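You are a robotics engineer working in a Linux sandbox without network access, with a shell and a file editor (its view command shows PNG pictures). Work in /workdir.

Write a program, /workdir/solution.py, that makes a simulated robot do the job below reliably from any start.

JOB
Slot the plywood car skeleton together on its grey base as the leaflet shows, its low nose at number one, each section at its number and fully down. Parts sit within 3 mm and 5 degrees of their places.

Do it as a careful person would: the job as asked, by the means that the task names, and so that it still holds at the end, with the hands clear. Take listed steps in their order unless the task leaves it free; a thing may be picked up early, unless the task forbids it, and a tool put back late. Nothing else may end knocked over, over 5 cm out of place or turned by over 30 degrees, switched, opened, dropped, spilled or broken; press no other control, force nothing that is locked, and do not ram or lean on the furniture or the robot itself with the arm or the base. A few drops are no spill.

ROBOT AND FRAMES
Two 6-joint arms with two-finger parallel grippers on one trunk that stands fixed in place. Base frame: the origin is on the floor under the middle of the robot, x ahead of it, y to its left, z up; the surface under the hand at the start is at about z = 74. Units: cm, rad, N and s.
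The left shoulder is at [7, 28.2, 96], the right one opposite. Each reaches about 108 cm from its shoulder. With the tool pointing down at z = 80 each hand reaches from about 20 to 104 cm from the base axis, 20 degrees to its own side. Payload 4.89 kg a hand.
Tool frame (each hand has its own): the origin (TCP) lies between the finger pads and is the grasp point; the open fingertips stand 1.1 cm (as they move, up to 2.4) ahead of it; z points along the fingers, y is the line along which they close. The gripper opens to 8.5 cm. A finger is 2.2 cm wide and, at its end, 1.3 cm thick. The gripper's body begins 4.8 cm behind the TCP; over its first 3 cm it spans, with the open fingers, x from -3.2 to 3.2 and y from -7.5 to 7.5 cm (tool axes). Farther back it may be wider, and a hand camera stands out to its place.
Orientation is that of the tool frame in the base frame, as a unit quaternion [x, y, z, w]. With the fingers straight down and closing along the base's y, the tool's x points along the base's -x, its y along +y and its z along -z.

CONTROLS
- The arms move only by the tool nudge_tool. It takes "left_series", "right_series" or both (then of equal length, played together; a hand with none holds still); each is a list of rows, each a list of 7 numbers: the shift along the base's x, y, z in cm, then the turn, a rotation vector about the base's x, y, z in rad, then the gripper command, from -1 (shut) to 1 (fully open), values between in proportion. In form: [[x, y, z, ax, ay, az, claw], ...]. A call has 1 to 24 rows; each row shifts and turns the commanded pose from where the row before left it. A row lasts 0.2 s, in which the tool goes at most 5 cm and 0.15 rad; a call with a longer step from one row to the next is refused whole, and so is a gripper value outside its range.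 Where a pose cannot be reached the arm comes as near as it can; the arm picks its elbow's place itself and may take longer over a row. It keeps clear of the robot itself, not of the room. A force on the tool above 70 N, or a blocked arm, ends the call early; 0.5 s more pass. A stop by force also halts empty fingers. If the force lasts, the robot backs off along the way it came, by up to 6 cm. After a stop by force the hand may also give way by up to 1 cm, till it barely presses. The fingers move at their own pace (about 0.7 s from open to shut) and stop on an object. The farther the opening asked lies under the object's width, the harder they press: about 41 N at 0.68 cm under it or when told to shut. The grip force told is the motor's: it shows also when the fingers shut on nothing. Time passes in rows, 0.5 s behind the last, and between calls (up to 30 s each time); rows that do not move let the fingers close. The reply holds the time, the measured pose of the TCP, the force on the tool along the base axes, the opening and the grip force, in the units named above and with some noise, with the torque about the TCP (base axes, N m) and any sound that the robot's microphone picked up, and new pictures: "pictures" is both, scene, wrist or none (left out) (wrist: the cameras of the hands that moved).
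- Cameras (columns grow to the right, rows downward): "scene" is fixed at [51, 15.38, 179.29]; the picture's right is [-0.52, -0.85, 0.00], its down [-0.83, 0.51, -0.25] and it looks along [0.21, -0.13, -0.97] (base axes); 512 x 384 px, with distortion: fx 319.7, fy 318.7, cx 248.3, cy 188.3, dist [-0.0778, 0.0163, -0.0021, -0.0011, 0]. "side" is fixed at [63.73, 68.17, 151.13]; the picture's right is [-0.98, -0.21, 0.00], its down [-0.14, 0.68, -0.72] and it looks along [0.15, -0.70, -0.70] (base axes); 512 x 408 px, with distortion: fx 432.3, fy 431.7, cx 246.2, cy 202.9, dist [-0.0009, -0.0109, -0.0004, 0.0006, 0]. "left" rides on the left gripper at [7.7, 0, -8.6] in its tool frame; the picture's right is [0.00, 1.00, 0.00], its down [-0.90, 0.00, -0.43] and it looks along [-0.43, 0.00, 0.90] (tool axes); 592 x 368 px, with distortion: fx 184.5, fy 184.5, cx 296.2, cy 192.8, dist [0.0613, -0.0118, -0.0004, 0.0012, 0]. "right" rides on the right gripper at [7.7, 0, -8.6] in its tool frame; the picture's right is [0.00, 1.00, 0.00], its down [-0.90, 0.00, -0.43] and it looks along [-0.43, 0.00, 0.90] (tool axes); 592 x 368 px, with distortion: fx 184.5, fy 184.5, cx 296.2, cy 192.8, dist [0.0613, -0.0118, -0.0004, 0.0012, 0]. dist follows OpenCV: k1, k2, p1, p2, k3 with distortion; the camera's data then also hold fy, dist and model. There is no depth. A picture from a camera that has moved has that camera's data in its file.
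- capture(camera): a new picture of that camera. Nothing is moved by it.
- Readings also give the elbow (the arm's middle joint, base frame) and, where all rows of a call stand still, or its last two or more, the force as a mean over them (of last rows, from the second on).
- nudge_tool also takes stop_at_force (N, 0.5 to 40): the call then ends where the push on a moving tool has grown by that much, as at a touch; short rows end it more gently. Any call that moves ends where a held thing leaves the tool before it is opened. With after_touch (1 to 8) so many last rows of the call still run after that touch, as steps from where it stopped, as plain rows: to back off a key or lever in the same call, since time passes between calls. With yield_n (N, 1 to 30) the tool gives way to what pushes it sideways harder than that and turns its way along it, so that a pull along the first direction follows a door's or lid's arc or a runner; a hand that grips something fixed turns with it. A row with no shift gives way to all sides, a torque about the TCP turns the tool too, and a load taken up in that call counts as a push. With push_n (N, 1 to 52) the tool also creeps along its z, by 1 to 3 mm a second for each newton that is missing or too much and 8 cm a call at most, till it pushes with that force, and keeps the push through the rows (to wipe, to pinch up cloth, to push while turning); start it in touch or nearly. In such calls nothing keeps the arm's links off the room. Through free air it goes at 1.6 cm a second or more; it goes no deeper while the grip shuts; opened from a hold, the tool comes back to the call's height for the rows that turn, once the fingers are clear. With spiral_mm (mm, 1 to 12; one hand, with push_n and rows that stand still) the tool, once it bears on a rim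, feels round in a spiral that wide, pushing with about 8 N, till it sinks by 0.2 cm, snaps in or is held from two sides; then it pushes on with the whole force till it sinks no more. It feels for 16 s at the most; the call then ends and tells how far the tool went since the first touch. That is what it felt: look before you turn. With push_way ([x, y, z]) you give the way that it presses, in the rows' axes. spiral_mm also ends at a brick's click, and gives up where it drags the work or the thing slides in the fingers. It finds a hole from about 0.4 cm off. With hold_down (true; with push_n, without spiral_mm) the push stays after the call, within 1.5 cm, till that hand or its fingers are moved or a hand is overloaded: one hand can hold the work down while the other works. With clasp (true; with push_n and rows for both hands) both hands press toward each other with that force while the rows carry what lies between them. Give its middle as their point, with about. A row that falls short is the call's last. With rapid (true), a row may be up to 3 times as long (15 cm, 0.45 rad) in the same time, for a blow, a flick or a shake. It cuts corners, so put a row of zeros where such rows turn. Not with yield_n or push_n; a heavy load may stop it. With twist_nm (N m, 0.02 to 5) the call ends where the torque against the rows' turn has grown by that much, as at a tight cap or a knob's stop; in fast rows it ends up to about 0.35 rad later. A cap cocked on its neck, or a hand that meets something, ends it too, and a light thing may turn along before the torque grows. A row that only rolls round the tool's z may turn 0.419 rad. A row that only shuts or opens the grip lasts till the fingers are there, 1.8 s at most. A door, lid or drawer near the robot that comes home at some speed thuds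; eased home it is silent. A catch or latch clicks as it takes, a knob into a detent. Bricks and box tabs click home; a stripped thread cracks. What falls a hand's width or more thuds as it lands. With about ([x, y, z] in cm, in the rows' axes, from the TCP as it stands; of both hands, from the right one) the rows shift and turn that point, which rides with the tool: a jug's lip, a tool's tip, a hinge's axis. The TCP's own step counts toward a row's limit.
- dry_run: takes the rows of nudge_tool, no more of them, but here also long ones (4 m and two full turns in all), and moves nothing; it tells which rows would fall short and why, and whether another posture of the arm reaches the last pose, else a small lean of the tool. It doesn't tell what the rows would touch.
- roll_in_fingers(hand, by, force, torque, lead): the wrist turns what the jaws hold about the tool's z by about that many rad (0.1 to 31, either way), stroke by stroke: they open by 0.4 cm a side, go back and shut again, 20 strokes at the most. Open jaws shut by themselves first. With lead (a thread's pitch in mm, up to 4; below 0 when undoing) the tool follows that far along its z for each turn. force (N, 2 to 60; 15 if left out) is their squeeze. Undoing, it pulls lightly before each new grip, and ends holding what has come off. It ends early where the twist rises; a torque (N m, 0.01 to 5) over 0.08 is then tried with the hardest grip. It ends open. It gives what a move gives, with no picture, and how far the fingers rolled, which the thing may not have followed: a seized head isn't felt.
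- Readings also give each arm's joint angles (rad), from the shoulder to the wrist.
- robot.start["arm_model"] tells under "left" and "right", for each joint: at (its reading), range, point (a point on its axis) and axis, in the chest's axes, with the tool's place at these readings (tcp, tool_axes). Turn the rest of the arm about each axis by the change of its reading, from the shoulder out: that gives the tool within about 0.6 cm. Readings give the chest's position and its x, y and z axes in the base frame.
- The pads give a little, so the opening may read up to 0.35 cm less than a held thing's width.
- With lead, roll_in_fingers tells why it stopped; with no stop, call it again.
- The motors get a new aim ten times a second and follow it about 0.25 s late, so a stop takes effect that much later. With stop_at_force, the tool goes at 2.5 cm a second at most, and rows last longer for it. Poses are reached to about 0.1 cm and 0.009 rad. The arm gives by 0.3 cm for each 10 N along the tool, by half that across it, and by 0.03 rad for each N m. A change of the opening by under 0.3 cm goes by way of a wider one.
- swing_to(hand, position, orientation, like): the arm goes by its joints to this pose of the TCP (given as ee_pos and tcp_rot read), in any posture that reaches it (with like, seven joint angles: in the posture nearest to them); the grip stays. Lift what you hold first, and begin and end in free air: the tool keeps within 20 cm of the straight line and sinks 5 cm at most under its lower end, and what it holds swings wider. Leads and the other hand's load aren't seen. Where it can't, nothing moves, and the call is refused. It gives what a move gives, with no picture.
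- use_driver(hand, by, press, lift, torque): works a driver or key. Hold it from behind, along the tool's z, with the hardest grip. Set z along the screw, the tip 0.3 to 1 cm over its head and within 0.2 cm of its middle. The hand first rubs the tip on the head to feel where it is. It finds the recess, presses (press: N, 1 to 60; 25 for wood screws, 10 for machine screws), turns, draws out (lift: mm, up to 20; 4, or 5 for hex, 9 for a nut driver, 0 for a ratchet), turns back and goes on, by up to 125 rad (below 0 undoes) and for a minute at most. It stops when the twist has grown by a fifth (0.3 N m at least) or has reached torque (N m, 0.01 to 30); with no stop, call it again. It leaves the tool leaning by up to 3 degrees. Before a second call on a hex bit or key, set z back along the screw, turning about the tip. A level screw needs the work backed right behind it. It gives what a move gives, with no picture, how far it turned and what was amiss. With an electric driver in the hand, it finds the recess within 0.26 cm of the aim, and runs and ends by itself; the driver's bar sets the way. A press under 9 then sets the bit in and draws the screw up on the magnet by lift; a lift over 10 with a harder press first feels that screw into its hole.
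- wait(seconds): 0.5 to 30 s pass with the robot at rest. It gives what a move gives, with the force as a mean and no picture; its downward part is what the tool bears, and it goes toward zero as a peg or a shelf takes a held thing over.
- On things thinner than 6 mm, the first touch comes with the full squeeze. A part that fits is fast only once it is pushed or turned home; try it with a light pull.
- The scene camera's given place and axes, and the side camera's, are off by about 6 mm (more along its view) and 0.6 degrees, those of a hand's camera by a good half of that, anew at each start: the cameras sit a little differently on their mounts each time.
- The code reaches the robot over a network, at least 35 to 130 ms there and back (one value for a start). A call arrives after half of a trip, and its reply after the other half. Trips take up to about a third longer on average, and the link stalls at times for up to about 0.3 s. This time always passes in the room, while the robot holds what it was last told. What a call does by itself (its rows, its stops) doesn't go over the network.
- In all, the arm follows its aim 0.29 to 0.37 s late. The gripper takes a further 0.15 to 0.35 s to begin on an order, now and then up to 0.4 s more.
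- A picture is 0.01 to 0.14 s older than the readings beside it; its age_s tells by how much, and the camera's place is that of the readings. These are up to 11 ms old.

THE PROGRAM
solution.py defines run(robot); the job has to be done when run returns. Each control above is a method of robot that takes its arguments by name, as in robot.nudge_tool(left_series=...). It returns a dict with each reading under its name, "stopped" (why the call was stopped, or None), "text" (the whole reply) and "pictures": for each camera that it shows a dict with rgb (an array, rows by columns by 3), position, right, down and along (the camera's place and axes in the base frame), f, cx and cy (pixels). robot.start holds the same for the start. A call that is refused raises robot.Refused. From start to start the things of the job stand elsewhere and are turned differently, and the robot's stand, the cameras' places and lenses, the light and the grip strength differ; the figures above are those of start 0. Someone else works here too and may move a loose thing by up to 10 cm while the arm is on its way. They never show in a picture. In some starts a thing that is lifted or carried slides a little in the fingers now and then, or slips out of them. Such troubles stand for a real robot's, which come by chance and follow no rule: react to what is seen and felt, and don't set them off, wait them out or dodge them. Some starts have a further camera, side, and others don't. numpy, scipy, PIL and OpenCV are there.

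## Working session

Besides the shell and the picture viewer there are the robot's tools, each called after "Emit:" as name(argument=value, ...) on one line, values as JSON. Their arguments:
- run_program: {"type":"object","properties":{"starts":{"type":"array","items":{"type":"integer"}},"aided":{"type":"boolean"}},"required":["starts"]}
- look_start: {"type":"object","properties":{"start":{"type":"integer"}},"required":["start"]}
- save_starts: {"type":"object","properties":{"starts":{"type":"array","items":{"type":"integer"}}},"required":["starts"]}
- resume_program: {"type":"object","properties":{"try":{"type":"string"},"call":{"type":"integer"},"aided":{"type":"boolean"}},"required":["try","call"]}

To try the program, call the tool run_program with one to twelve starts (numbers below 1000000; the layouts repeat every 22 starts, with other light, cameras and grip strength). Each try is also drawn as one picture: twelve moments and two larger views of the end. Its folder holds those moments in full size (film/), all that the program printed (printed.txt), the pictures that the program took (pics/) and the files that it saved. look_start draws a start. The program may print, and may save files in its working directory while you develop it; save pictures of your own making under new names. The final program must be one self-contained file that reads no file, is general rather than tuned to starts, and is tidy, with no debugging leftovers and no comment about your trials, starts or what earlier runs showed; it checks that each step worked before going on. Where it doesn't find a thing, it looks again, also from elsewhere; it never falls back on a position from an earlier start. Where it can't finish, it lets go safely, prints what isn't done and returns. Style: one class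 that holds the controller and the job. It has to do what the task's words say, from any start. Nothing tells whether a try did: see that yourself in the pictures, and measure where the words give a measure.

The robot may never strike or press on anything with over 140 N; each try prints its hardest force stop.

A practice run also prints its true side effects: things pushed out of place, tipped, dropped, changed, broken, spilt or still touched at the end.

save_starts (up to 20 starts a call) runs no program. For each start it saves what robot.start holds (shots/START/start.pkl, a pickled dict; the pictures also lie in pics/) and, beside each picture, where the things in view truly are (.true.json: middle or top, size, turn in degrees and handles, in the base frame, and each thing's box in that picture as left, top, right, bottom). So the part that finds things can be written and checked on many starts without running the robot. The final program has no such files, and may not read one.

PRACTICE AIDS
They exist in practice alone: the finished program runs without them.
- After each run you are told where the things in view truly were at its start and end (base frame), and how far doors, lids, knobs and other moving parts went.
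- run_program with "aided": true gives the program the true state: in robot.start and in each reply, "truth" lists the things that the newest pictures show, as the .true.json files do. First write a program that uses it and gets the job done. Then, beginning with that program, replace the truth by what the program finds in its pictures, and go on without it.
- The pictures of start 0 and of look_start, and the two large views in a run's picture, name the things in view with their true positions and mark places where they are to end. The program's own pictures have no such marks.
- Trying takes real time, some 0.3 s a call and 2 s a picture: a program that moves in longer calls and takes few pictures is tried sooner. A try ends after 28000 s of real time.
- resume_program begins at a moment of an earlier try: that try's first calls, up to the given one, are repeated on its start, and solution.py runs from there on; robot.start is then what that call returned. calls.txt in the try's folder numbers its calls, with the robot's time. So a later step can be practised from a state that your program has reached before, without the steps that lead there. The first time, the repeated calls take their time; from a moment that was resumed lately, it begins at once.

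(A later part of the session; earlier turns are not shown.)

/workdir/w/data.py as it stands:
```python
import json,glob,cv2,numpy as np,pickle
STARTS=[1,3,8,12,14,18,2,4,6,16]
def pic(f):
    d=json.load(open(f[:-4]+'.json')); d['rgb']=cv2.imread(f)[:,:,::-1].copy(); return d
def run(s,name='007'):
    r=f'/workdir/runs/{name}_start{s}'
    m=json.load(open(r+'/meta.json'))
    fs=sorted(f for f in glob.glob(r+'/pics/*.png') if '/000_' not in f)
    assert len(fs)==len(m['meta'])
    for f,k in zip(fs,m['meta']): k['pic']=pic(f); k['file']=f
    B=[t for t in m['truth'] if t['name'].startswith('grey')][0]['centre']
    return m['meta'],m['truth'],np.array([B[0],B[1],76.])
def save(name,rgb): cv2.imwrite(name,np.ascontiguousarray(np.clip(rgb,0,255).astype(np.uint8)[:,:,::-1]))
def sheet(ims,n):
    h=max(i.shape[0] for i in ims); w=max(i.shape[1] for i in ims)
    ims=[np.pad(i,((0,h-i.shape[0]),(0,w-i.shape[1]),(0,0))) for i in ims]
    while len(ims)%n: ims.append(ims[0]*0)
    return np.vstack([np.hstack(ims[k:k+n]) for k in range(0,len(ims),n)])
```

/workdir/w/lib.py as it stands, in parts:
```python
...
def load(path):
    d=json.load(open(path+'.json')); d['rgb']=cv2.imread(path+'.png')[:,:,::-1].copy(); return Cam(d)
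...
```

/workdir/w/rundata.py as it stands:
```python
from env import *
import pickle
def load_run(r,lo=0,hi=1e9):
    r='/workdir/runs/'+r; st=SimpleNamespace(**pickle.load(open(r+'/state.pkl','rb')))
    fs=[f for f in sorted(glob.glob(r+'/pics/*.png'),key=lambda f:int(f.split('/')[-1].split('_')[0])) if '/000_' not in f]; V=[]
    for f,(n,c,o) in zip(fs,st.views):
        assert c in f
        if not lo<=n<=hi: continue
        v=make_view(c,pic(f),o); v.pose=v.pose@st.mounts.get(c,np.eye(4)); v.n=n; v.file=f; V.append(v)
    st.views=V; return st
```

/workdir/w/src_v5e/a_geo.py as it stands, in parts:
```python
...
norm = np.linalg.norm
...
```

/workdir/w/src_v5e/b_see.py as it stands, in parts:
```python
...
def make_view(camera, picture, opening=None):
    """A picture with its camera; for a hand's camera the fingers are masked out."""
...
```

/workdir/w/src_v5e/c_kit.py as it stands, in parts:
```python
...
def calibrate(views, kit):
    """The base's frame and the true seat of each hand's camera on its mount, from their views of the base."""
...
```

```bash
cd /workdir && grep -n "^def \|^[A-Z_, ]* = " src/e_plate.py src/b_see.py | cut -c1-170; sed -n '/^def fixtures/,$p' src/e_plate.py; grep -n "plan_wheel" runs/034_start89/log.txt | cut -c1-170; awk 'NR>=300 && NR<342' runs/034_start92/log.txt | grep -v "fit_" | cut -c1-220 | head -30
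```

```text
src/e_plate.py:5:HALF_PLY, HALF_BAND = 0.2, 2.2
src/e_plate.py:6:CUT_EDGE, FACE = np.array([245.0, 215.0, 150.0]), np.array([170.0, 135.0, 85.0])
src/e_plate.py:7:ROOF = np.array([(17, 4.6), (15.9, 5.8), (13.15, 6.75), (12.05, 7.0), (8.95, 7.75), (7.85, 8.2), (4.75, 10.2),
src/e_plate.py:10:SLOT_FLOOR, SLOT_DEPTH, GAUGE = 4.0, 2.8, 3.0
src/e_plate.py:12:SECTIONS = [(6.7, 5.6, 4.0, 5.4, True), (7.1, 6.6, 5.0, 5.7, True), (7.2, 9.3, 5.4, 4.8, False),
src/e_plate.py:17:def make_plate(name, corners, top, seats, colour=None):
src/e_plate.py:40:def make_profile(name, side):
src/e_plate.py:49:def make_section(number):
src/e_plate.py:63:def plate_outline(plate, eye):
src/e_plate.py:70:def crest_colours(plate):
src/e_plate.py:77:def crest_outline(plate, eye):
src/e_plate.py:91:def crest_scores(views, plate, poses):
src/e_plate.py:109:def match_crest(views, plate, holders):
src/e_plate.py:117:def fit_standing(views, plate, guess):
src/e_plate.py:122:def fit_plate(views, plate, guess, slack=0.6, outlines=(plate_outline, crest_outline), sideways=1.0):
src/e_plate.py:129:def fit_facing(view, plate, guess, search):
src/e_plate.py:149:def misfit(plate, pose, other):
src/e_plate.py:155:def sits_at(views, plate, goal):
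src/e_plate.py:164:def block(pose, half_length, half, height):
src/e_plate.py:169:def fixtures(kit):
src/e_plate.py:184:def wheel_solid(pose):
src/e_plate.py:190:def gaps(solid, cloud):
src/e_plate.py:199:def overlap(solid, cloud):
src/b_see.py:3:def gripper_boxes(opening):
src/b_see.py:19:def gripper_points(opening):
src/b_see.py:30:def hand_cloud(pose, opening):
src/b_see.py:36:def arm_cloud(arm, pose, opening):
src/b_see.py:44:def outline_cloud(thing, pose):
src/b_see.py:48:def within_reach(arm, pose):
src/b_see.py:57:FAR = 1000.0
src/b_see.py:60:def make_view(camera, picture, opening=None):
src/b_see.py:79:def pixels(view, points):
src/b_see.py:91:def pixel_rays(view):
src/b_see.py:98:def sample(image, places, border=cv2.BORDER_CONSTANT):
src/b_see.py:106:def in_sight(view, places, ranges):
src/b_see.py:111:def look_up(view, points):
src/b_see.py:118:def depth_map(view, points, spread):
src/b_see.py:127:def veiled(view, plates):
src/b_see.py:133:def lattice(xs, ys, z=0.0):
src/b_see.py:137:def circle(count):
src/b_see.py:142:def chroma(colours):
src/b_see.py:146:def edge_points(points, along, outward, step=(0, 0, 0)):
src/b_see.py:154:def find_edges(view, seen_as, edges, reach):
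src/b_see.py:179:def fit_edges(views, outline, placing, spread, reaches):
src/b_see.py:211:def mean_of_best(shares, count):
src/b_see.py:215:def nudged(values):
src/b_see.py:220:def fit_pose(views, outline, guess, spread, reaches, height=0.0):
def fixtures(kit):
    """The leaflet, the table, the board and the base, with their forks, stops, pockets and holders."""
    leaflet = block(kit @ shift(51, 11, TABLE), 20, 27, (0.0, 40.0))
    (x, y), (width, length) = BOARD_CORNERS.mean(0), np.ptp(BOARD_CORNERS, axis=0) / 2
    places = [(TABLE_EDGE + FAR, 0, FAR, FAR, TABLE - 0.3), (x, y, length, width, BOARD - 0.3),
              (0, 0, BASE_HALF[1] + 0.7, BASE_HALF[0] + 0.7, -0.3)]
    places += [(CAR_X + side * GAUGE, y, length, 0.8, FORK_HEIGHT) for side in (1, -1)
               for y, length in ((16.0, 2.3), (-2.2, 1.0), (-16.0, 2.3))]
    places += [(x, y, 2.1, 1.15, 0.8) for x, y in POCKETS]
    places += [(x, y, 2.1, 1.15, BOARD + 0.8) for x, y in WHEEL_HOLDERS]
    places += [(x, y, 1.8, 0.8, BOARD + 2.6) for x, y in PROFILE_HOLDERS]
    places += [(x, y, 2.3, 0.8, BOARD + 1.6) for x, y in SECTION_HOLDERS]
    return [leaflet] + [block(kit @ shift(x, y) @ LENGTHWISE, *size) for x, y, *size in places]


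def wheel_solid(pose):
    xs = RADIUS * np.sin(np.linspace(-np.pi / 2, np.pi / 2, 13))
    tops = np.sqrt(np.abs(RADIUS ** 2 - xs ** 2))
    return SimpleNamespace(pose=pose, xs=xs, tops=tops, feet=-tops, half=HALF_TREAD)


def gaps(solid, cloud):
    """About how far each ball of a cloud is from a solid: a slab with a top line and a foot line along its x."""
    (x, y, z), radius = carry(inv(solid.pose), cloud[:, :3]).T, cloud[:, 3]
    over = np.min([z - radius * np.cos(angle) - np.interp(x + radius * np.sin(angle), solid.xs, solid.tops)
                   for angle in (-1.0, -0.5, 0.0, 0.5, 1.0)], axis=0)
    upright = np.maximum(over, np.interp(x, solid.xs, solid.feet) - z - radius)
    return np.maximum(np.maximum(np.abs(x) - solid.xs[-1], np.abs(y) - solid.half) - radius, 0.85 * upright)


def overlap(solid, cloud):
    """How far a cloud has to rise to pass over a solid; one that is not upright counts as the box round it."""
    if not is_upright(solid.pose):
        ranges = solid.xs[[0, -1]], (-solid.half, solid.half), (solid.feet.min(), solid.tops.max())
        corners = carry(solid.pose, list(product(*ranges)))
        solid = block(shift(*corners.mean(0)[:2]), *np.ptp(corners, axis=0)[:2] / 2, corners[:, 2].max())
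    (x, y, z), radius = carry(inv(solid.pose), cloud[:, :3]).T, cloud[:, 3]
    near = np.maximum(np.abs(x) - solid.xs[-1], np.abs(y) - solid.half) < radius + 0.6
    return np.max((np.interp(x, solid.xs, solid.tops) + radius - z)[near], initial=-FAR)
233:   plan_wheel (3s) cost=0.4 width=5.4 gape=7.2 hand=right index=26 grip [-0.   0.   0.4] [ 0. -0. -1.]
266:   plan_wheel (3s) cost=1.5 width=5.4 gape=7.2 hand=right index=29 grip [-0.   -0.19  1.08] [ 0.    0.17 -0.98]
294:   plan_wheel (0s) cost=0.4 width=5.4 gape=7.2 hand=right index=8 grip [-0.  -0.   0.4] [ 0.  0. -1.]
375:   plan_wheel (0s) cost=1.2 width=5.4 gape=7.2 hand=right index=22 grip [-0.    0.14  0.38] [ 0.   -0.34 -0.94]
403:   plan_wheel None (0s)
404:   plan_wheel None (0s)
465:   plan_wheel None (0s)
466:   plan_wheel None (0s)
526:   plan_wheel None (0s)
527:   plan_wheel None (0s)
588:   plan_wheel None (0s)
589:   plan_wheel None (0s)
648:   plan_wheel None (0s)
649:   plan_wheel None (0s)
709:   plan_wheel None (0s)
710:   plan_wheel None (0s)
769:   plan_wheel None (0s)
770:   plan_wheel None (0s)
829:   plan_wheel None (0s)
830:   plan_wheel None (0s)
890:   plan_wheel None (0s)
891:   plan_wheel None (0s)
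951:   plan_wheel None (0s)
952:   plan_wheel None (0s)
1013:   plan_wheel None (0s)
1014:   plan_wheel None (0s)
1074:   plan_wheel None (0s)
1075:   plan_wheel None (0s)
#161 t360 R n1 d[-0.05 -0.3  -0.23] r0.000 g7.2 {'stop_at_force': 5} -> [ 23.25 -28.94   6.89] F[0.7, 0.3, 0.6] T[0.04, 0.01, 0.03] o7.3 0.2N
#162 t361 R n5 d[ 0.07  0.04 -2.2 ] r0.000 g7.2 {'stop_at_force': 5} -> [ 23.34 -28.99   4.57] F[-0.3, 0.7, 0.3] T[0.01, -0.03, -0.02] o7.3 0.1N
#163 t363 R n6 d[-0.02  0.09 -2.68] r0.000 g7.2 {'stop_at_force': 5} -> [ 23.3  -28.91   1.88] F[-0.1, -0.1, 0.4] T[0.01, 0.0, 0.02] o7.24 0.1N
#164 t365 R n1 d[0. 0. 0.] r0.000 g4.6  -> [ 23.26 -28.96   1.91] F[0.08, 0.1, 0.02] T[0.0, -0.01, -0.05] o5.31 15.9N
#165 t367 R n6 d[0.  0.  2.8] r0.000 g4.6 {'stop_at_force': 15} -> [ 23.47 -29.03   4.72] F[-0.3, 0.7, -0.1] T[-0.01, -0.03, 0.04] o5.31 15.9N
#166 t380 R n23 d[-24.37  -0.06   1.17] r0.707 g4.6 {'stop_at_force': 5} -> [ -0.99 -28.88   5.9 ] F[-0.2, -0.2, 0.4] T[-0.02, -0.01, 0.02] o5.31 16.5N
#167 t397 R n23 d[-4.51 35.43 -0.01] r0.138 g4.6 {'stop_at_force': 5} -> [-5.61  6.42  5.95] F[0.6, 0.3, -1.2] T[0.05, -0.03, 0.02] o5.31 16.1N
#168 t400 R n3 d[ 0.07  4.08 -0.06] r0.005 g4.6 {'stop_at_force': 5} -> [-5.51 10.49  6.08] F[-0.3, 0.7, -0.2] T[-0.03, 0.0, 0.02] o5.31 16.3N
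#169 t401 R n4 d[-0.03  0.01 -1.79] r0.000 g4.6 {'stop_at_force': 5} -> [-5.6  10.54  4.08] F[-0.4, -0.2, 0.1] T[-0.02, 0.03, 0.04] o5.31 16.3N
#170 capture right
#171 t403 R n3 d[ 0.   0.  -0.3] r0.000 g4.6  -> [-5.62 10.54  3.89] F[-1.19, -0.32, 2.59] T[-0.02, 0.0, 0.0] o5.31 15.9N
#172 t404 R n3 d[-0.03  0.   -0.3 ] r0.000 g4.6  -> [-5.7  10.48  3.46] F[-1.75, 0.21, 0.7] T[-0.03, 0.06, 0.04] o5.31 15.8N
#173 t405 R n3 d[-0.05  0.   -0.3 ] r0.000 g4.6  -> [-5.7  10.45  3.14] F[-0.85, -0.34, -0.16] T[-0.02, 0.01, 0.02] o5.31 15.9N
#174 t407 R n3 d[-0.02  0.   -0.08] r0.000 g4.6  -> [-5.7  10.45  3.1 ] F[0.01, -0.05, 1.12] T[0.0, -0.01, -0.03] o5.31 16.0N
#175 t408 R n1 d[0. 0. 0.] r0.000 g6.3  -> [-5.71 10.47  2.98] F[0.13, 0.06, 0.48] T[-0.03, -0.03, -0.01] o6.32 0.0N
#176 t410 R n3 d[0. 0. 4.] r0.000 g6.3  -> [-5.62 10.41  7.  ] F[-0.2, 0.8, 0.1] T[0.0, 0.0, -0.02] o6.32 0.0N
#177 capture right
== place_wheel the near rear wheel
   plan_wheel (2s) cost=1.2 width=5.4 gape=7.2 hand=right index=12 grip [-0.   -0.14  0.38] [ 0.    0.34 -0.94]
#178 t413 R n5 d[0.   0.   8.86] r0.000 g6.3  -> [-5.88 10.56 15.86] F[0.5, 0.0, 0.0] T[0.02, 0.0, 0.04] o6.32 0.1N
#179 t418 R n20 d[ 22.34 -38.32  -0.24] r2.404 g7.2  -> [ 16.73 -27.91  15.84] F[-0.1, -0.1, -0.5] T[0.01, 0.02, 0.04] o7.23 0.0N
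#180 capture right
#181 t423 R n18 d[-0.23  0.2  -8.92] r0.000 g7.2 {'stop_at_force': 5} -> [ 16.47 -27.58   6.67] F[-0.7, 0.0, -1.2] T[0.0, -0.02, 0.0] o7.23 0.1N
#182 capture right
#183 t424 R n2 d[ 0.04 -0.13  0.25] r0.012 g7.2  -> [ 16.51 -27.74   6.87] F[-0.5, 0.5, -0.5] T[0.0, 0.02, 0.03] o7.23 0.1N
#184 t426 R n5 d[-0.01  0.02 -2.16] r0.000 g7.2 {'stop_at_force': 5} -> [ 16.5  -27.85   4.7 ] F[-0.4, 0.7, 0.4] T[0.05, -0.03, 0.01] o7.23 0.1N
#185 t428 R n6 d[ 0.    0.13 -2.79] r0.000 g7.2 {'stop_at_force': 5} -> [ 16.52 -27.64   1.94] F[-0.1, -0.2, -0.7] T[0.01, 0.0, 0.0] o7.23 0.0N
#186 t429 R n1 d[0. 0. 0.] r0.000 g4.6  -> [ 16.52 -27.64   1.95] F[-0.06, -0.14, 0.03] T[0.03, -0.01, 0.04] o5.37 16.1N
#187 t431 R n6 d[0.  0.  2.8] r0.000 g4.6 {'stop_at_force': 15} -> [ 16.48 -27.66   4.82] F[0.4, 0.1, -0.3] T[-0.04, -0.03, -0.04] o5.37 15.9N
#188 t447 R n23 d[-21.94  13.39   1.09] r0.783 g4.6 {'stop_at_force': 5} -> [ -5.59 -14.18   5.9 ] F[0.3, 0.3, -0.2] T[-0.02, 0.03, 0.03] o5.37 16.1N
```

```bash
cd /workdir && awk 'NR>=341 && NR<362' runs/034_start92/log.txt | cut -c1-220; python3 w/sumc.py 034 88 89 90 91 92 93 94 95 96 97 98 99 | cut -c1-260
```

```text
#195 t456 R n3 d[-0.02 -0.   -0.3 ] r0.000 g4.6  -> [ -5.29 -10.6    4.57] F[-2.0, -1.07, 9.38] T[-0.01, -0.02, -0.02] o5.37 16.6N
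#196 t457 R n3 d[-0.06 -0.03 -0.3 ] r0.000 g4.6  -> [ -5.47 -10.58   4.24] F[-3.38, -1.38, 10.6] T[-0.07, 0.02, -0.02] o5.31 16.9N
!! place_wheel RuntimeError('it did not go down')
== place_wheel the near rear wheel
#197 capture right
   fit_wheel  share 0.53 moved [0.02 0.14 0.16] [ 0.16 -0.    0.23]  at [ -5.31 -10.48   3.41] x[-0.01, -1.0, -0.0] y[1.0, -0.01, 0.01] z[-0.01, -0.0, 1.0]
#198 t460 R n3 d[-0.08 -0.02  2.09] r0.016 g4.6 {'stop_at_force': 5} -> [ -5.47 -10.5    5.72] F[0.4, 0.2, -0.6] T[0.01, 0.02, -0.01] o5.31 16.5N
#199 t461 R n1 d[-0.08 -0.1   0.62] r0.000 g4.6 {'stop_at_force': 5} -> [ -5.54 -10.7    6.31] F[0.8, 0.4, -0.2] T[-0.04, -0.01, -0.02] o5.31 16.4N
#200 t462 R n4 d[-0.01  0.1  -1.57] r0.000 g4.6 {'stop_at_force': 5} -> [ -5.48 -10.6    4.77] F[0.2, 0.1, 0.4] T[0.01, 0.0, -0.04] o5.31 16.3N
#201 capture right
   fit_wheel  share 0.47 moved [-0.   -0.02  0.01] [ 0.12 -0.    2.48]  at [ -5.35 -10.49   3.95] x[0.05, -1.0, 0.0] y[1.0, 0.05, -0.0] z[0.0, 0.0, 1.0]
#202 t464 R n3 d[ 0.   0.  -0.3] r0.000 g4.6  -> [ -5.51 -10.7    4.5 ] F[0.13, 0.1, -0.26] T[-0.01, 0.02, 0.02] o5.31 15.9N
#203 t465 R n3 d[ 0.   0.  -0.3] r0.000 g4.6  -> [ -5.5  -10.58   4.25] F[-0.29, 0.18, 0.72] T[0.01, -0.04, -0.02] o5.31 15.6N
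#204 t466 R n3 d[ 0.   0.  -0.3] r0.000 g4.6  -> [ -5.47 -10.58   4.24] F[-2.93, -0.51, 5.97] T[0.0, 0.03, 0.0] o5.31 16.3N
#205 t468 R n3 d[-0.1 -0.  -0.3] r0.000 g4.6  -> [ -5.65 -10.62   4.05] F[-2.16, -0.09, 8.55] T[0.02, -0.03, -0.01] o5.31 16.3N
#206 t469 R n3 d[-0.07  0.   -0.3 ] r0.000 g4.6  -> [ -5.77 -10.63   3.82] F[-2.75, 0.67, 8.26] T[0.05, -0.03, 0.01] o5.31 16.2N
#207 t470 R n3 d[-0.09  0.01 -0.29] r0.000 g4.6  -> [ -5.85 -10.62   3.55] F[-5.07, -0.6, 8.88] T[-0.01, 0.04, -0.02] o5.31 16.6N
#208 t472 R n1 d[0. 0. 0.] r0.000 g6.3  -> [ -5.87 -10.63   3.55] F[-0.18, 0.15, 0.24] T[0.04, -0.03, 0.0] o6.3 0.0N
#209 t474 R n3 d[0. 0. 4.] r0.000 g6.3  -> [ -5.8  -10.52   7.08] F[-0.2, -1.2, -0.4] T[-0.01, -0.02, 0.01] o6.3 0.1N
#210 capture right
   fit_wheel  share 0.27 moved [-0.04 -0.64  0.  ] [-0.05  0.   -2.47]  at [ -6.04 -10.46   2.7 ] x[-0.04, -1.0, 0.0] y[1.0, -0.04, -0.0] z[0.0, 0.0, 1.0]
--- start 88
--- start 89
  w slip no wheel was found within reac no wheel was found within reac no wheel was found within reac no wheel was found within reac no wheel was found within reac no wheel was found within reac no wheel was found within reac no wheel was found within reac no 
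--- start 90
--- start 91
  w slip notwhere
--- start 92
  w notdown notwhere slip no wheel was found within reac no wheel was found within reac no wheel was found within reac no wheel was found within reac no wheel was found within reac no wheel was found within reac no wheel was found within reac no wheel was foun
--- start 93
--- start 94
  w slip no wheel was found within reac no wheel was found within reac no wheel was found within reac no wheel was found within reac no wheel was found within reac no wheel was found within reac no wheel was found within reac no wheel was found within reac no 
--- start 95
  w notdown
  section 1 notsit
  section 7 notdown
--- start 96
--- start 97
--- start 98
--- start 99
```

```bash
cd /workdir && awk 'NR>=326 && NR<343' runs/034_start92/log.txt | cut -c1-220; grep -n "did not go down" runs/034_start95/log.txt | head -2; n=$(grep -n "!! place_wheel.*did not go down" runs/034_start95/log.txt | head -1 | cut -d: -f1); sed -n "$((n-12)),$((n+18))p" runs/034_start95/log.txt | cut -c1-200; for r in 025 028 034; do echo $r; grep -h "^kit" runs/${r}_*/log.txt | tr '\n' ' '; done
```

```text
#182 capture right
   fit_wheel  share 1.0 moved [0.01 0.   0.  ] [-0.14  0.   -0.16]  at [ 16.61 -27.62   1.54] x[0.7, -0.71, -0.0] y[0.71, 0.7, 0.0] z[-0.0, -0.0, 1.0]
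#183 t424 R n2 d[ 0.04 -0.13  0.25] r0.012 g7.2  -> [ 16.51 -27.74   6.87] F[-0.5, 0.5, -0.5] T[0.0, 0.02, 0.03] o7.23 0.1N
#184 t426 R n5 d[-0.01  0.02 -2.16] r0.000 g7.2 {'stop_at_force': 5} -> [ 16.5  -27.85   4.7 ] F[-0.4, 0.7, 0.4] T[0.05, -0.03, 0.01] o7.23 0.1N
#185 t428 R n6 d[ 0.    0.13 -2.79] r0.000 g7.2 {'stop_at_force': 5} -> [ 16.52 -27.64   1.94] F[-0.1, -0.2, -0.7] T[0.01, 0.0, 0.0] o7.23 0.0N
#186 t429 R n1 d[0. 0. 0.] r0.000 g4.6  -> [ 16.52 -27.64   1.95] F[-0.06, -0.14, 0.03] T[0.03, -0.01, 0.04] o5.37 16.1N
#187 t431 R n6 d[0.  0.  2.8] r0.000 g4.6 {'stop_at_force': 15} -> [ 16.48 -27.66   4.82] F[0.4, 0.1, -0.3] T[-0.04, -0.03, -0.04] o5.37 15.9N
#188 t447 R n23 d[-21.94  13.39   1.09] r0.783 g4.6 {'stop_at_force': 5} -> [ -5.59 -14.18   5.9 ] F[0.3, 0.3, -0.2] T[-0.02, 0.03, 0.03] o5.37 16.1N
#189 t449 R n3 d[0.11 3.68 0.01] r0.004 g4.6 {'stop_at_force': 5} -> [ -5.45 -10.51   5.93] F[-0.3, -0.8, -1.2] T[0.01, -0.01, 0.03] o5.37 16.1N
#190 t451 R n4 d[-0.03  0.01 -1.62] r0.000 g4.6 {'stop_at_force': 5} -> [ -5.56 -10.64   4.29] F[-1.3, 0.6, 1.1] T[0.0, 0.06, -0.01] o5.37 16.5N
#191 capture right
   fit_wheel  share 0.86 moved [-0.13 -0.05 -0.58] [ 0.4  -0.   -0.26]  at [ -5.54 -10.51   3.3 ] x[-0.01, -1.0, -0.0] y[1.0, -0.01, 0.01] z[-0.01, -0.0, 1.0]
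#192 t452 R n1 d[0.14 0.01 0.6 ] r0.000 g4.6 {'stop_at_force': 5} -> [ -5.39 -10.58   4.8 ] F[0.3, 0.6, -0.2] T[0.01, 0.0, 0.01] o5.37 16.5N
#193 t453 R n3 d[ 0.   0.  -0.3] r0.000 g4.6  -> [ -5.3  -10.62   4.61] F[0.09, -0.05, -0.17] T[0.03, -0.02, 0.0] o5.37 16.1N
#194 t455 R n3 d[ 0.   0.  -0.3] r0.000 g4.6  -> [ -5.3  -10.62   4.58] F[-0.79, -0.5, 3.69] T[-0.03, -0.01, 0.0] o5.37 16.8N
#195 t456 R n3 d[-0.02 -0.   -0.3 ] r0.000 g4.6  -> [ -5.29 -10.6    4.57] F[-2.0, -1.07, 9.38] T[-0.01, -0.02, -0.02] o5.37 16.6N
#196 t457 R n3 d[-0.06 -0.03 -0.3 ] r0.000 g4.6  -> [ -5.47 -10.58   4.24] F[-3.38, -1.38, 10.6] T[-0.07, 0.02, -0.02] o5.31 16.9N
425:!! place_wheel RuntimeError('it did not go down')
791:!! place_plate RuntimeError('it did not go down')
#214 t484 R n5 d[ 0.17  0.03 -2.19] r0.000 g7.2 {'stop_at_force': 5} -> [ -1.68 -26.23   5.51] F[0.0, 0.0, 0.2] T[-0.02, -0.01, -0.02] o7.22 0.0N
#215 t485 R n6 d[ 0.04  0.05 -2.89] r0.000 g7.2 {'stop_at_force': 5} -> [ -1.64 -26.11   2.49] F[0.5, -0.1, 1.1] T[-0.03, 0.01, -0.01] o7.22 0.0N
#216 t488 R n1 d[0. 0. 0.] r0.000 g4.6  -> [ -1.66 -26.1    2.52] F[0.08, -0.11, 0.42] T[-0.03, -0.01, -0.02] o5.37 26.5N
#217 t490 R n6 d[0.  0.  2.8] r0.000 g4.6 {'stop_at_force': 15} -> [ -1.67 -26.12   5.34] F[0.3, -0.2, -0.4] T[0.01, 0.02, 0.0] o5.37 26.8N
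#218 t495 R n23 d[-3.69 -0.03  0.56] r1.800 g4.6 {'stop_at_force': 5} -> [ -5.38 -26.05   5.87] F[-0.1, 0.1, -0.5] T[0.0, -0.01, 0.03] o5.37 27.6N
#219 t512 R n20 d[-0.09 36.55  0.63] r0.326 g4.6 {'stop_at_force': 5} -> [-5.49 10.37  6.47] F[0.4, 0.7, -0.3] T[-0.01, 0.03, 0.02] o5.37 27.9N
#220 t513 R n4 d[ 0.03  0.13 -1.57] r0.000 g4.6 {'stop_at_force': 5} -> [-5.45 10.47  4.84] F[-0.4, 0.0, -0.3] T[0.02, -0.03, 0.01] o5.37 28.3N
#221 capture right
   fit_wheel  share 0.27 moved [-0.25  0.1   0.41] [ 0.01 -0.   -2.91]  at [-5.5  10.22  4.25] x[0.05, 1.0, 0.0] y[-1.0, 0.05, -0.01] z[-0.01, -0.0, 1.0]
#222 t515 R n3 d[ 0.   0.  -0.3] r0.000 g4.6  -> [-5.44 10.51  4.73] F[-2.98, -0.95, 3.45] T[-0.02, 0.11, 0.01] o5.37 27.8N
#223 t516 R n3 d[-0.1  -0.02 -0.3 ] r0.000 g4.6  -> [-5.47 10.47  4.71] F[-1.05, 1.06, 7.26] T[0.09, 0.0, 0.04] o5.37 28.1N
#224 t518 R n3 d[-0.03  0.03 -0.3 ] r0.000 g4.6  -> [-5.48 10.48  4.7 ] F[-0.8, -0.19, 13.03] T[0.01, -0.01, 0.01] o5.37 28.4N
!! place_wheel RuntimeError('it did not go down')
== place_wheel the near front wheel
#225 capture right
   fit_wheel  share 0.63 moved [ 0.02 -0.72 -0.41] [-0.02 -0.   -2.98]  at [-4.71 10.5   3.3 ] x[0.05, 1.0, 0.0] y[-1.0, 0.05, -0.01] z[-0.01, -0.0, 1.0]
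#226 t520 R n4 d[-0.68 -0.04  2.21] r0.054 g4.6 {'stop_at_force': 5} -> [-6.29 10.53  6.2 ] F[-0.26, 0.01, -0.15] T[-0.02, 0.03, 0.0] o5.37 27.8N
#227 t521 R n1 d[ 0.14 -0.08  0.71] r0.000 g4.6 {'stop_at_force': 5} -> [-6.04 10.45  6.96] F[-0.8, 0.0, -0.3] T[0.0, -0.03, 0.0] o5.37 27.8N
#228 t523 R n4 d[-0.11  0.   -1.65] r0.000 g4.6 {'stop_at_force': 5} -> [-6.23 10.52  5.65] F[-0.3, -0.4, 0.9] T[0.01, 0.0, 0.02] o5.37 27.9N stopped in row 4 (right hand): the force on the tool chang
#229 capture right
   fit_wheel  share 0.83 moved [-0.12  0.77 -0.71] [ 0.31 -0.    2.74]  at [-6.25 10.45  3.53] x[-0.05, 1.0, -0.0] y[-1.0, -0.05, 0.01] z[0.01, 0.0, 1.0]
#230 t524 R n3 d[0.84 0.04 0.37] r0.046 g4.6  -> [-5.27 10.42  5.95] F[-0.3, 0.7, -0.3] T[-0.01, -0.01, 0.0] o5.37 27.6N
#231 t525 R n1 d[-0.13  0.14  0.07] r0.000 g4.6 {'stop_at_force': 5} -> [-5.37 10.61  6.04] F[0.4, 0.5, -0.8] T[0.01, -0.01, 0.01] o5.37 27.9N
#232 t526 R n3 d[ 0.   0.  -0.3] r0.000 g4.6  -> [-5.46 10.55  5.73] F[0.06, -0.15, -0.07] T[-0.01, -0.01, 0.03] o5.37 27.8N
#233 t528 R n3 d[ 0.   0.  -0.3] r0.000 g4.6  -> [-5.39 10.75  5.45] F[-1.87, -0.52, 1.33] T[0.04, 0.11, 0.04] o5.37 28.5N
#234 t529 R n3 d[-0.06 -0.   -0.3 ] r0.000 g4.6  -> [-5.47 10.69  5.05] F[0.21, -0.21, 0.14] T[-0.02, 0.01, 0.01] o5.37 28.2N
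#235 t530 R n3 d[ 0.    0.   -0.23] r0.000 g4.6  -> [-5.5  10.69  4.87] F[0.33, -0.36, 0.37] T[-0.01, -0.04, 0.02] o5.37 28.3N
#236 t532 R n1 d[0. 0. 0.] r0.000 g6.3  -> [-5.5  10.69  4.87] F[-0.05, -0.01, 0.19] T[0.01, -0.01, -0.01] o6.35 0.0N
#237 t533 R n3 d[0. 0. 4.] r0.000 g6.3  -> [-5.49 10.58  8.79] F[0.3, 0.0, -0.1] T[0.05, 0.0, -0.02] o6.35 0.0N
#238 capture right
   fit_wheel  share 0.95 moved [-0.01  0.12 -0.  ] [-0.02 -0.    0.29]  at [-5.52 10.49  2.7 ] x[-0.01, 1.0, 0.0] y[-1.0, -0.01, -0.0] z[-0.0, -0.0, 1.0]
025
kit [72.07  0.42 76.01] -0.00018318154113240463 kit [72.04  5.48 76.02] -0.0017813531061435166 kit [72.12 -4.42 76.02] 4.0107835121020386e-05 kit [72.13 -4.52 76.  ] 0.0017117759255449712 kit [72.04  0.45 76.  ] 0.00010615060947704405 kit [72.16  0.55 76.03] 0.0006332227965664312 kit [72.05 -9.54 75.96] 0.0015763642423548725 kit [71.99  0.49 75.98] 0.0002980999614067362 kit [72.08  0.45 76.03] 0.0010089279860854721 kit [72.1  -9.48 76.  ] 0.0030702682514259353 kit [72.08 -9.51 75.99] 0.00023085621572574205 kit [72.03  0.56 75.99] -0.001004449861914515 028
kit [72.07 -4.42 76.02] -0.00035115493020352646 kit [71.97  5.51 75.97] 0.002087788185143802 kit [72.02  0.39 75.99] 0.0007860725172482446 kit [72.02  0.44 76.02] 0.0003793399122081989 kit [71.98 -9.57 76.01] 0.00012753734157082864 kit [71.96  0.49 76.02] -0.0010576180236780942 kit [71.98 -4.52 76.  ] -0.0012689752883092474 kit [72.14 -4.44 76.  ] 1.579704672609917e-05 kit [72.12  0.59 76.01] -0.00011838821450715252 kit [72.02 -9.55 76.01] 0.0007129110937392631 kit [72.07  0.38 75.99] 0.0005021589869441978 kit [72.1  -9.48 75.98] -0.00042003596366324705 034
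kit [72.02  0.42 75.99] -0.0005576016849540729 kit [77.08 -4.53 75.99] -0.001496390456844046 kit [72.1   0.46 76.01] 0.0019691088171373858 kit [72.08 -9.54 76.01] 0.001596666636316824 kit [72.14 10.52 76.  ] -0.001010042054351866 kit [71.96  0.49 75.97] -0.0004226500737500252 kit [72.05  5.36 76.02] 0.002341936369198377 kit [72.2  -4.75 76.01] -0.0062060313627013775 kit [72.1  -4.53 76.02] 0.0008899018081111046 kit [72.06  0.47 76.  ] 0.0012986412568666125 kit [72.05  0.54 76.01] 0.0012960310170993614 kit [72.02 -9.51 76.03] -0.00010097719902000133 
```

```bash
cd /workdir && cat > w/bias.py <<'E'
import glob,re,sys,numpy as np
np.set_printoptions(precision=3,suppress=True,linewidth=200)
rows=[]
for f in sorted(sum([glob.glob(f'/workdir/runs/{p}_*/log.txt') for p in sys.argv[1:]],[])):
    L=open(f).read().split('\n'); W=[];P=[];S=[]
    for l in L:
        m=re.search(r'fit_wheel  share ([\d.]+).* at \[(.*?)\]',l)
        if m and float(m[1])>0.8:
            p=np.array(m[2].split(),float)
            for x in (7.4,-5.4):
                for y in (10.5,-10.5):
                    if np.linalg.norm(p-(x,y,2.7))<0.35: W.append(p-(x,y,2.7))
        m=re.search(r'fit_plate the (far|near).*misfit ([\d.]+) at \[(.*?)\]',l)
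        if m and float(m[2])<0.3: P.append(np.array(m[3].split(),float)-(4 if m[1]=='far' else -2,0,0))
        m=re.search(r'fit_plate section (\d).*misfit ([\d.]+) at \[(.*?)\]',l)
        if m and float(m[2])<0.3: S.append(np.array(m[3].split(),float)[:2]-(1,12.6-4.2*(int(m[1])-1)))
        if l.startswith('kit'): k=np.array(l.split('[')[1].split(']')[0].split(),float)
    if W and P and S: rows.append(np.r_[(k[0]+0.5)%5-2.5,(k[1]+2)%5-2.5,np.median(W,0),np.median(P,0),np.median(S,0)])
R=np.array(rows); print(len(R),'kit xy | wheel xyz | profile xyz | section xy'); print(np.median(R,0)); print(R.std(0)); print(np.corrcoef(R[:,[0,2,5,8]].T))
E
python3 w/bias.py 025 028 034
```

```text
33 kit xy | wheel xyz | profile xyz | section xy
[ 0.06  -0.02  -0.08  -0.02   0.03  -0.1   -0.03   0.06  -0.055  0.01 ]
[0.058 0.066 0.034 0.05  0.023 0.019 0.034 0.02  0.028 0.041]
[[ 1.    -0.273  0.404 -0.154]
 [-0.273  1.    -0.254  0.149]
 [ 0.404 -0.254  1.    -0.025]
 [-0.154  0.149 -0.025  1.   ]]
```

```bash
cd /workdir/w && cat env.py && cat > t_bias.py <<'E'
import env, sys
from rundata import *
G=calibrate.__globals__
def raw(r):
    r='/workdir/runs/'+r; st=SimpleNamespace(**pickle.load(open(r+'/state.pkl','rb')))
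    fs=[f for f in sorted(glob.glob(r+'/pics/*.png'),key=lambda f:int(f.split('/')[-1].split('_')[0])) if '/000_' not in f]
    V=[make_view(c,pic(f),o) for f,(n,c,o) in list(zip(fs,st.views))[:18]]
    return st,[v for v in V if v.camera=='left'][:5]+[v for v in V if v.camera=='right'][:5]
D=[raw(f'034_start{s}') for s in (88,90,91,92,96,97,98,99)]
for nx in (-7.89,-7.8,-7.75):
    G['NUMBER_X']=nx; out=[]
    for st,V in D:
        kit,m,sh=calibrate(V,st.kit); out.append([(kit[0,3]+.5)%5-2.5,kit[2,3]-76,np.mean(sh)])
    print(nx,np.round(np.mean(out,0),3),np.round(np.std(out,0),3))
E
time python3 t_bias.py
```

```text
import sys,glob,time; sys.path.insert(0,'/workdir/w')
from data import *
for _f in sorted(glob.glob('/workdir/src/[a-y]_*.py')): exec(compile(open(_f).read(),_f,'exec'))
np.set_printoptions(precision=3,suppress=True,linewidth=170)
def mv(k):
    c=k['cam']; return make_view(c,k['pic'],k['hands'][c][1] if c in HANDS else None)
from data import run
-7.89 [0.011 0.007 0.937] [0.02  0.013 0.01 ]
-7.8 [-0.035 -0.019  0.902] [0.022 0.011 0.016]
-7.75 [-0.078 -0.012  0.818] [0.023 0.015 0.007]
real	0m11.132s
user	0m10.697s
sys	0m0.409s
```

```bash
cd /workdir && for s in 88 90 91 92 96 97 98 99; do echo "-- $s $(grep fit_base runs/034_start$s/log.txt | head -3 | cut -c19-42 | tr '\n' ' ')"; grep "fit_plate the" runs/034_start$s/log.txt | grep -E "misfit 0\.[0-2]" | head -4 | sed 's/.* at //' | cut -c1-20 | tr '\n' ' '; echo; done; sed -n 146,232p src/b_see.py
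```

```text
-- 88  [ 0.02 -0.02  0.  ] [ 0  [ 0.   -0.01  0.  ] [ 0 
[ 3.91 -0.07  0.13]  [-2.11 -0.05  0.14]  [-1.91  0.    2.04]  [ 3.87 -0.02  0.05]  
-- 90  [0.03 0.   0.  ] [0.     [ 0.06 -0.01  0.  ] [0. 
[ 3.87 -0.11  0.19]  [-2.14 -0.15  0.16]  [-1.96 -0.09  2.02]  [ 3.89 -0.07  0.04]  
-- 91  [ 0.01 -0.01  0.  ] [ 0  [-0.01  0.    0.  ] [0.  [ 0.02 -0.01  0.  ] [ 0 
[3.83 0.   0.14] x[0 [-1.95 -0.08  0.05]  [3.9  0.02 0.01] x[- [-2.08 -0.03  0.08]  
-- 92  [ 0.08 -0.02  0.  ] [0.  [0.04 0.01 0.  ] [0.     [ 0.01 -0.01  0.  ] [ 0 
[ 4.03 -0.08  0.05]  [-1.97 -0.11  0.11]  [-1.99 -0.26  1.87]  [ 3.9  -0.06  0.04]  
-- 96  [0.04 0.   0.  ] [0.     [0.01 0.   0.  ] [0.    
[3.96 0.02 0.07] x[0 [-1.92 -0.08  0.03]  [ 3.89 -0.03 -0.01]  [-2.08 -0.04  0.05]  
-- 97  [ 0.02 -0.01  0.  ] [ 0  [ 0.05 -0.    0.  ] [0. 
[ 3.87 -0.07  0.15]  [-2.07 -0.08  0.12]  [ 3.9  -0.01  0.01]  [-2.1  -0.03  0.08]  
-- 98  [0.02 0.04 0.  ] [0.     [0.01 0.01 0.  ] [0. 0. 
[4.04 0.05 0.04] x[- [-1.94  0.06  0.04]  [ 3.89  0.03 -0.01]  [-2.12 -0.01  0.06]  
-- 99  [ 0.03 -0.03  0.  ] [0.  [0.01 0.02 0.  ] [ 0.   
[ 3.99 -0.07  0.08]  [-1.78 -0.2  -0.08]  [ 3.89 -0.07 -0.  ]  [-2.12 -0.09  0.06]  
def edge_points(points, along, outward, step=(0, 0, 0)):
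    """Points of an outline with its direction, its outside and the colour step met going out.

    A step of zero stands for any change of colour.
    """
    return np.stack(np.broadcast_arrays(points, along, outward, unit(np.asarray(step, float))), 1)


def find_edges(view, seen_as, edges, reach):
    """Looks across each point of an outline for the edge; seen_as is its frame in the camera's."""
    points, along, outward, step = edges.transpose(1, 0, 2)
    local = carry(seen_as, points)
    places = pixels(view, local)
    normals = unit(pixels(view, carry(seen_as, points + 0.01 * along)) - places)[:, ::-1] * (1, -1)
    outside = pixels(view, carry(seen_as, points + 0.01 * outward)) - places
    normals *= np.sign(np.sum(normals * outside, 1, keepdims=True))
    span = np.maximum(reach * view.focal[0] / np.maximum(local[:, 2:], 1.0), 1.5)
    offsets = np.arange(-np.ceil(span.max()) - 1, np.ceil(span.max()) + 1.1, 0.5)
    line = places[:, None] + normals[:, None] * offsets[:, None]
    rise = sample(view.image, line + normals[:, None]) - sample(view.image, line - normals[:, None])
    strength = np.where(step.any(1)[:, None], np.einsum("nsc,nc->ns", rise, step), norm(rise, axis=2))
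    peak = (strength >= np.roll(strength, 1, 1)) & (strength >= np.roll(strength, -1, 1))
    rank = peak * strength * (np.abs(offsets) <= span) * (1 - 0.4 * (offsets / span) ** 2)
    best, rows = np.clip(rank.argmax(1), 2, len(offsets) - 3), np.arange(len(points))
    before, top, after = (strength[rows, best + k] for k in (-2, 0, 2))
    offset = offsets[best] + np.clip(0.5 * (after - before) / np.maximum(2 * top - before - after, 1e-3), -0.5, 0.5)
    shown = (in_sight(view, line, norm(local, axis=1, keepdims=True)) | (np.abs(offsets) > span + 1)).all(1)
    light = np.clip(sample(view.image, places).mean(1) / 100, 0.4, 1.0)
    weight = shown * np.clip((rank[rows, best] / light - 4) / 16, 0, 1)
    return SimpleNamespace(points=points, places=places + normals * offset[:, None], normals=normals,
                           weight=weight, shown=shown, span=span[:, 0])


def fit_edges(views, outline, placing, spread, reaches):
    """Fits parameters so that an outline lies on the edges in the views.

    placing(params, view) is the outline's frame in that camera's, outline(eye) gives the
    edges seen from a place in that frame, spread is how far each parameter may be off.
    Returns the parameters and, for each view, the share of the shown outline that fits.
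    """
    params, spread = np.zeros(len(spread)), np.asarray(spread, float)
    for reach in reaches:
        frames = [placing(params, view) for view in views]
        found = [find_edges(view, frame, outline(inv(frame)[:3, 3]), reach) for view, frame in zip(views, frames)]

        def misses(values):
            return [np.sum((pixels(view, carry(placing(values, view), edge.points)) - edge.places) * edge.normals, 1)
                    for view, edge in zip(views, found)]

        weight = np.concatenate([edge.weight for edge in found])
        scale = np.concatenate([0.25 * edge.span for edge in found])
        miss = np.concatenate(misses(params))
        slopes = np.transpose([np.concatenate(misses(params + change)) - miss
                               for change in 0.01 * np.diag(spread)]) / 0.01
        change = np.zeros(len(spread))
        for loose in (4, 2, 1.5, 1, 1, 1):
            trust = weight / (1 + ((miss + slopes @ change) / (loose * scale)) ** 2) ** 2
            change = -np.linalg.solve((slopes.T * trust) @ slopes + np.eye(len(spread)),
                                      (slopes.T * trust) @ miss + params / spread)
        params = params + change * spread
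    shares = [np.sum((edge.weight > 0.3) & (np.abs(miss) < 0.7)) / max(edge.shown.sum(), 0.3 * len(miss), 1)
              for edge, miss in zip(found, misses(params))]
    return params, np.array(shares)


def mean_of_best(shares, count):
    return np.sort(shares)[-count:].mean()


def nudged(values):
    """The pose made of three shifts and a rotation vector."""
    return shift(*values[:3]) @ twist(values[3:6])


def fit_pose(views, outline, guess, spread, reaches, height=0.0):
    """The pose near a guess that fits an outline to the views, and the share of it that fits in each.

    spread is how far the guess may be off along and about its own axes, taken at a height over its origin.
    """
    free = np.eye(6)[np.flatnonzero(spread)]

    def pose(params):
        return guess @ shift(z=height) @ nudged(params @ free) @ shift(z=-height)

    params, shares = fit_edges(views, outline, lambda params, view: inv(view.pose) @ pose(params), free @ spread, reaches)
    return pose(params), shares
```

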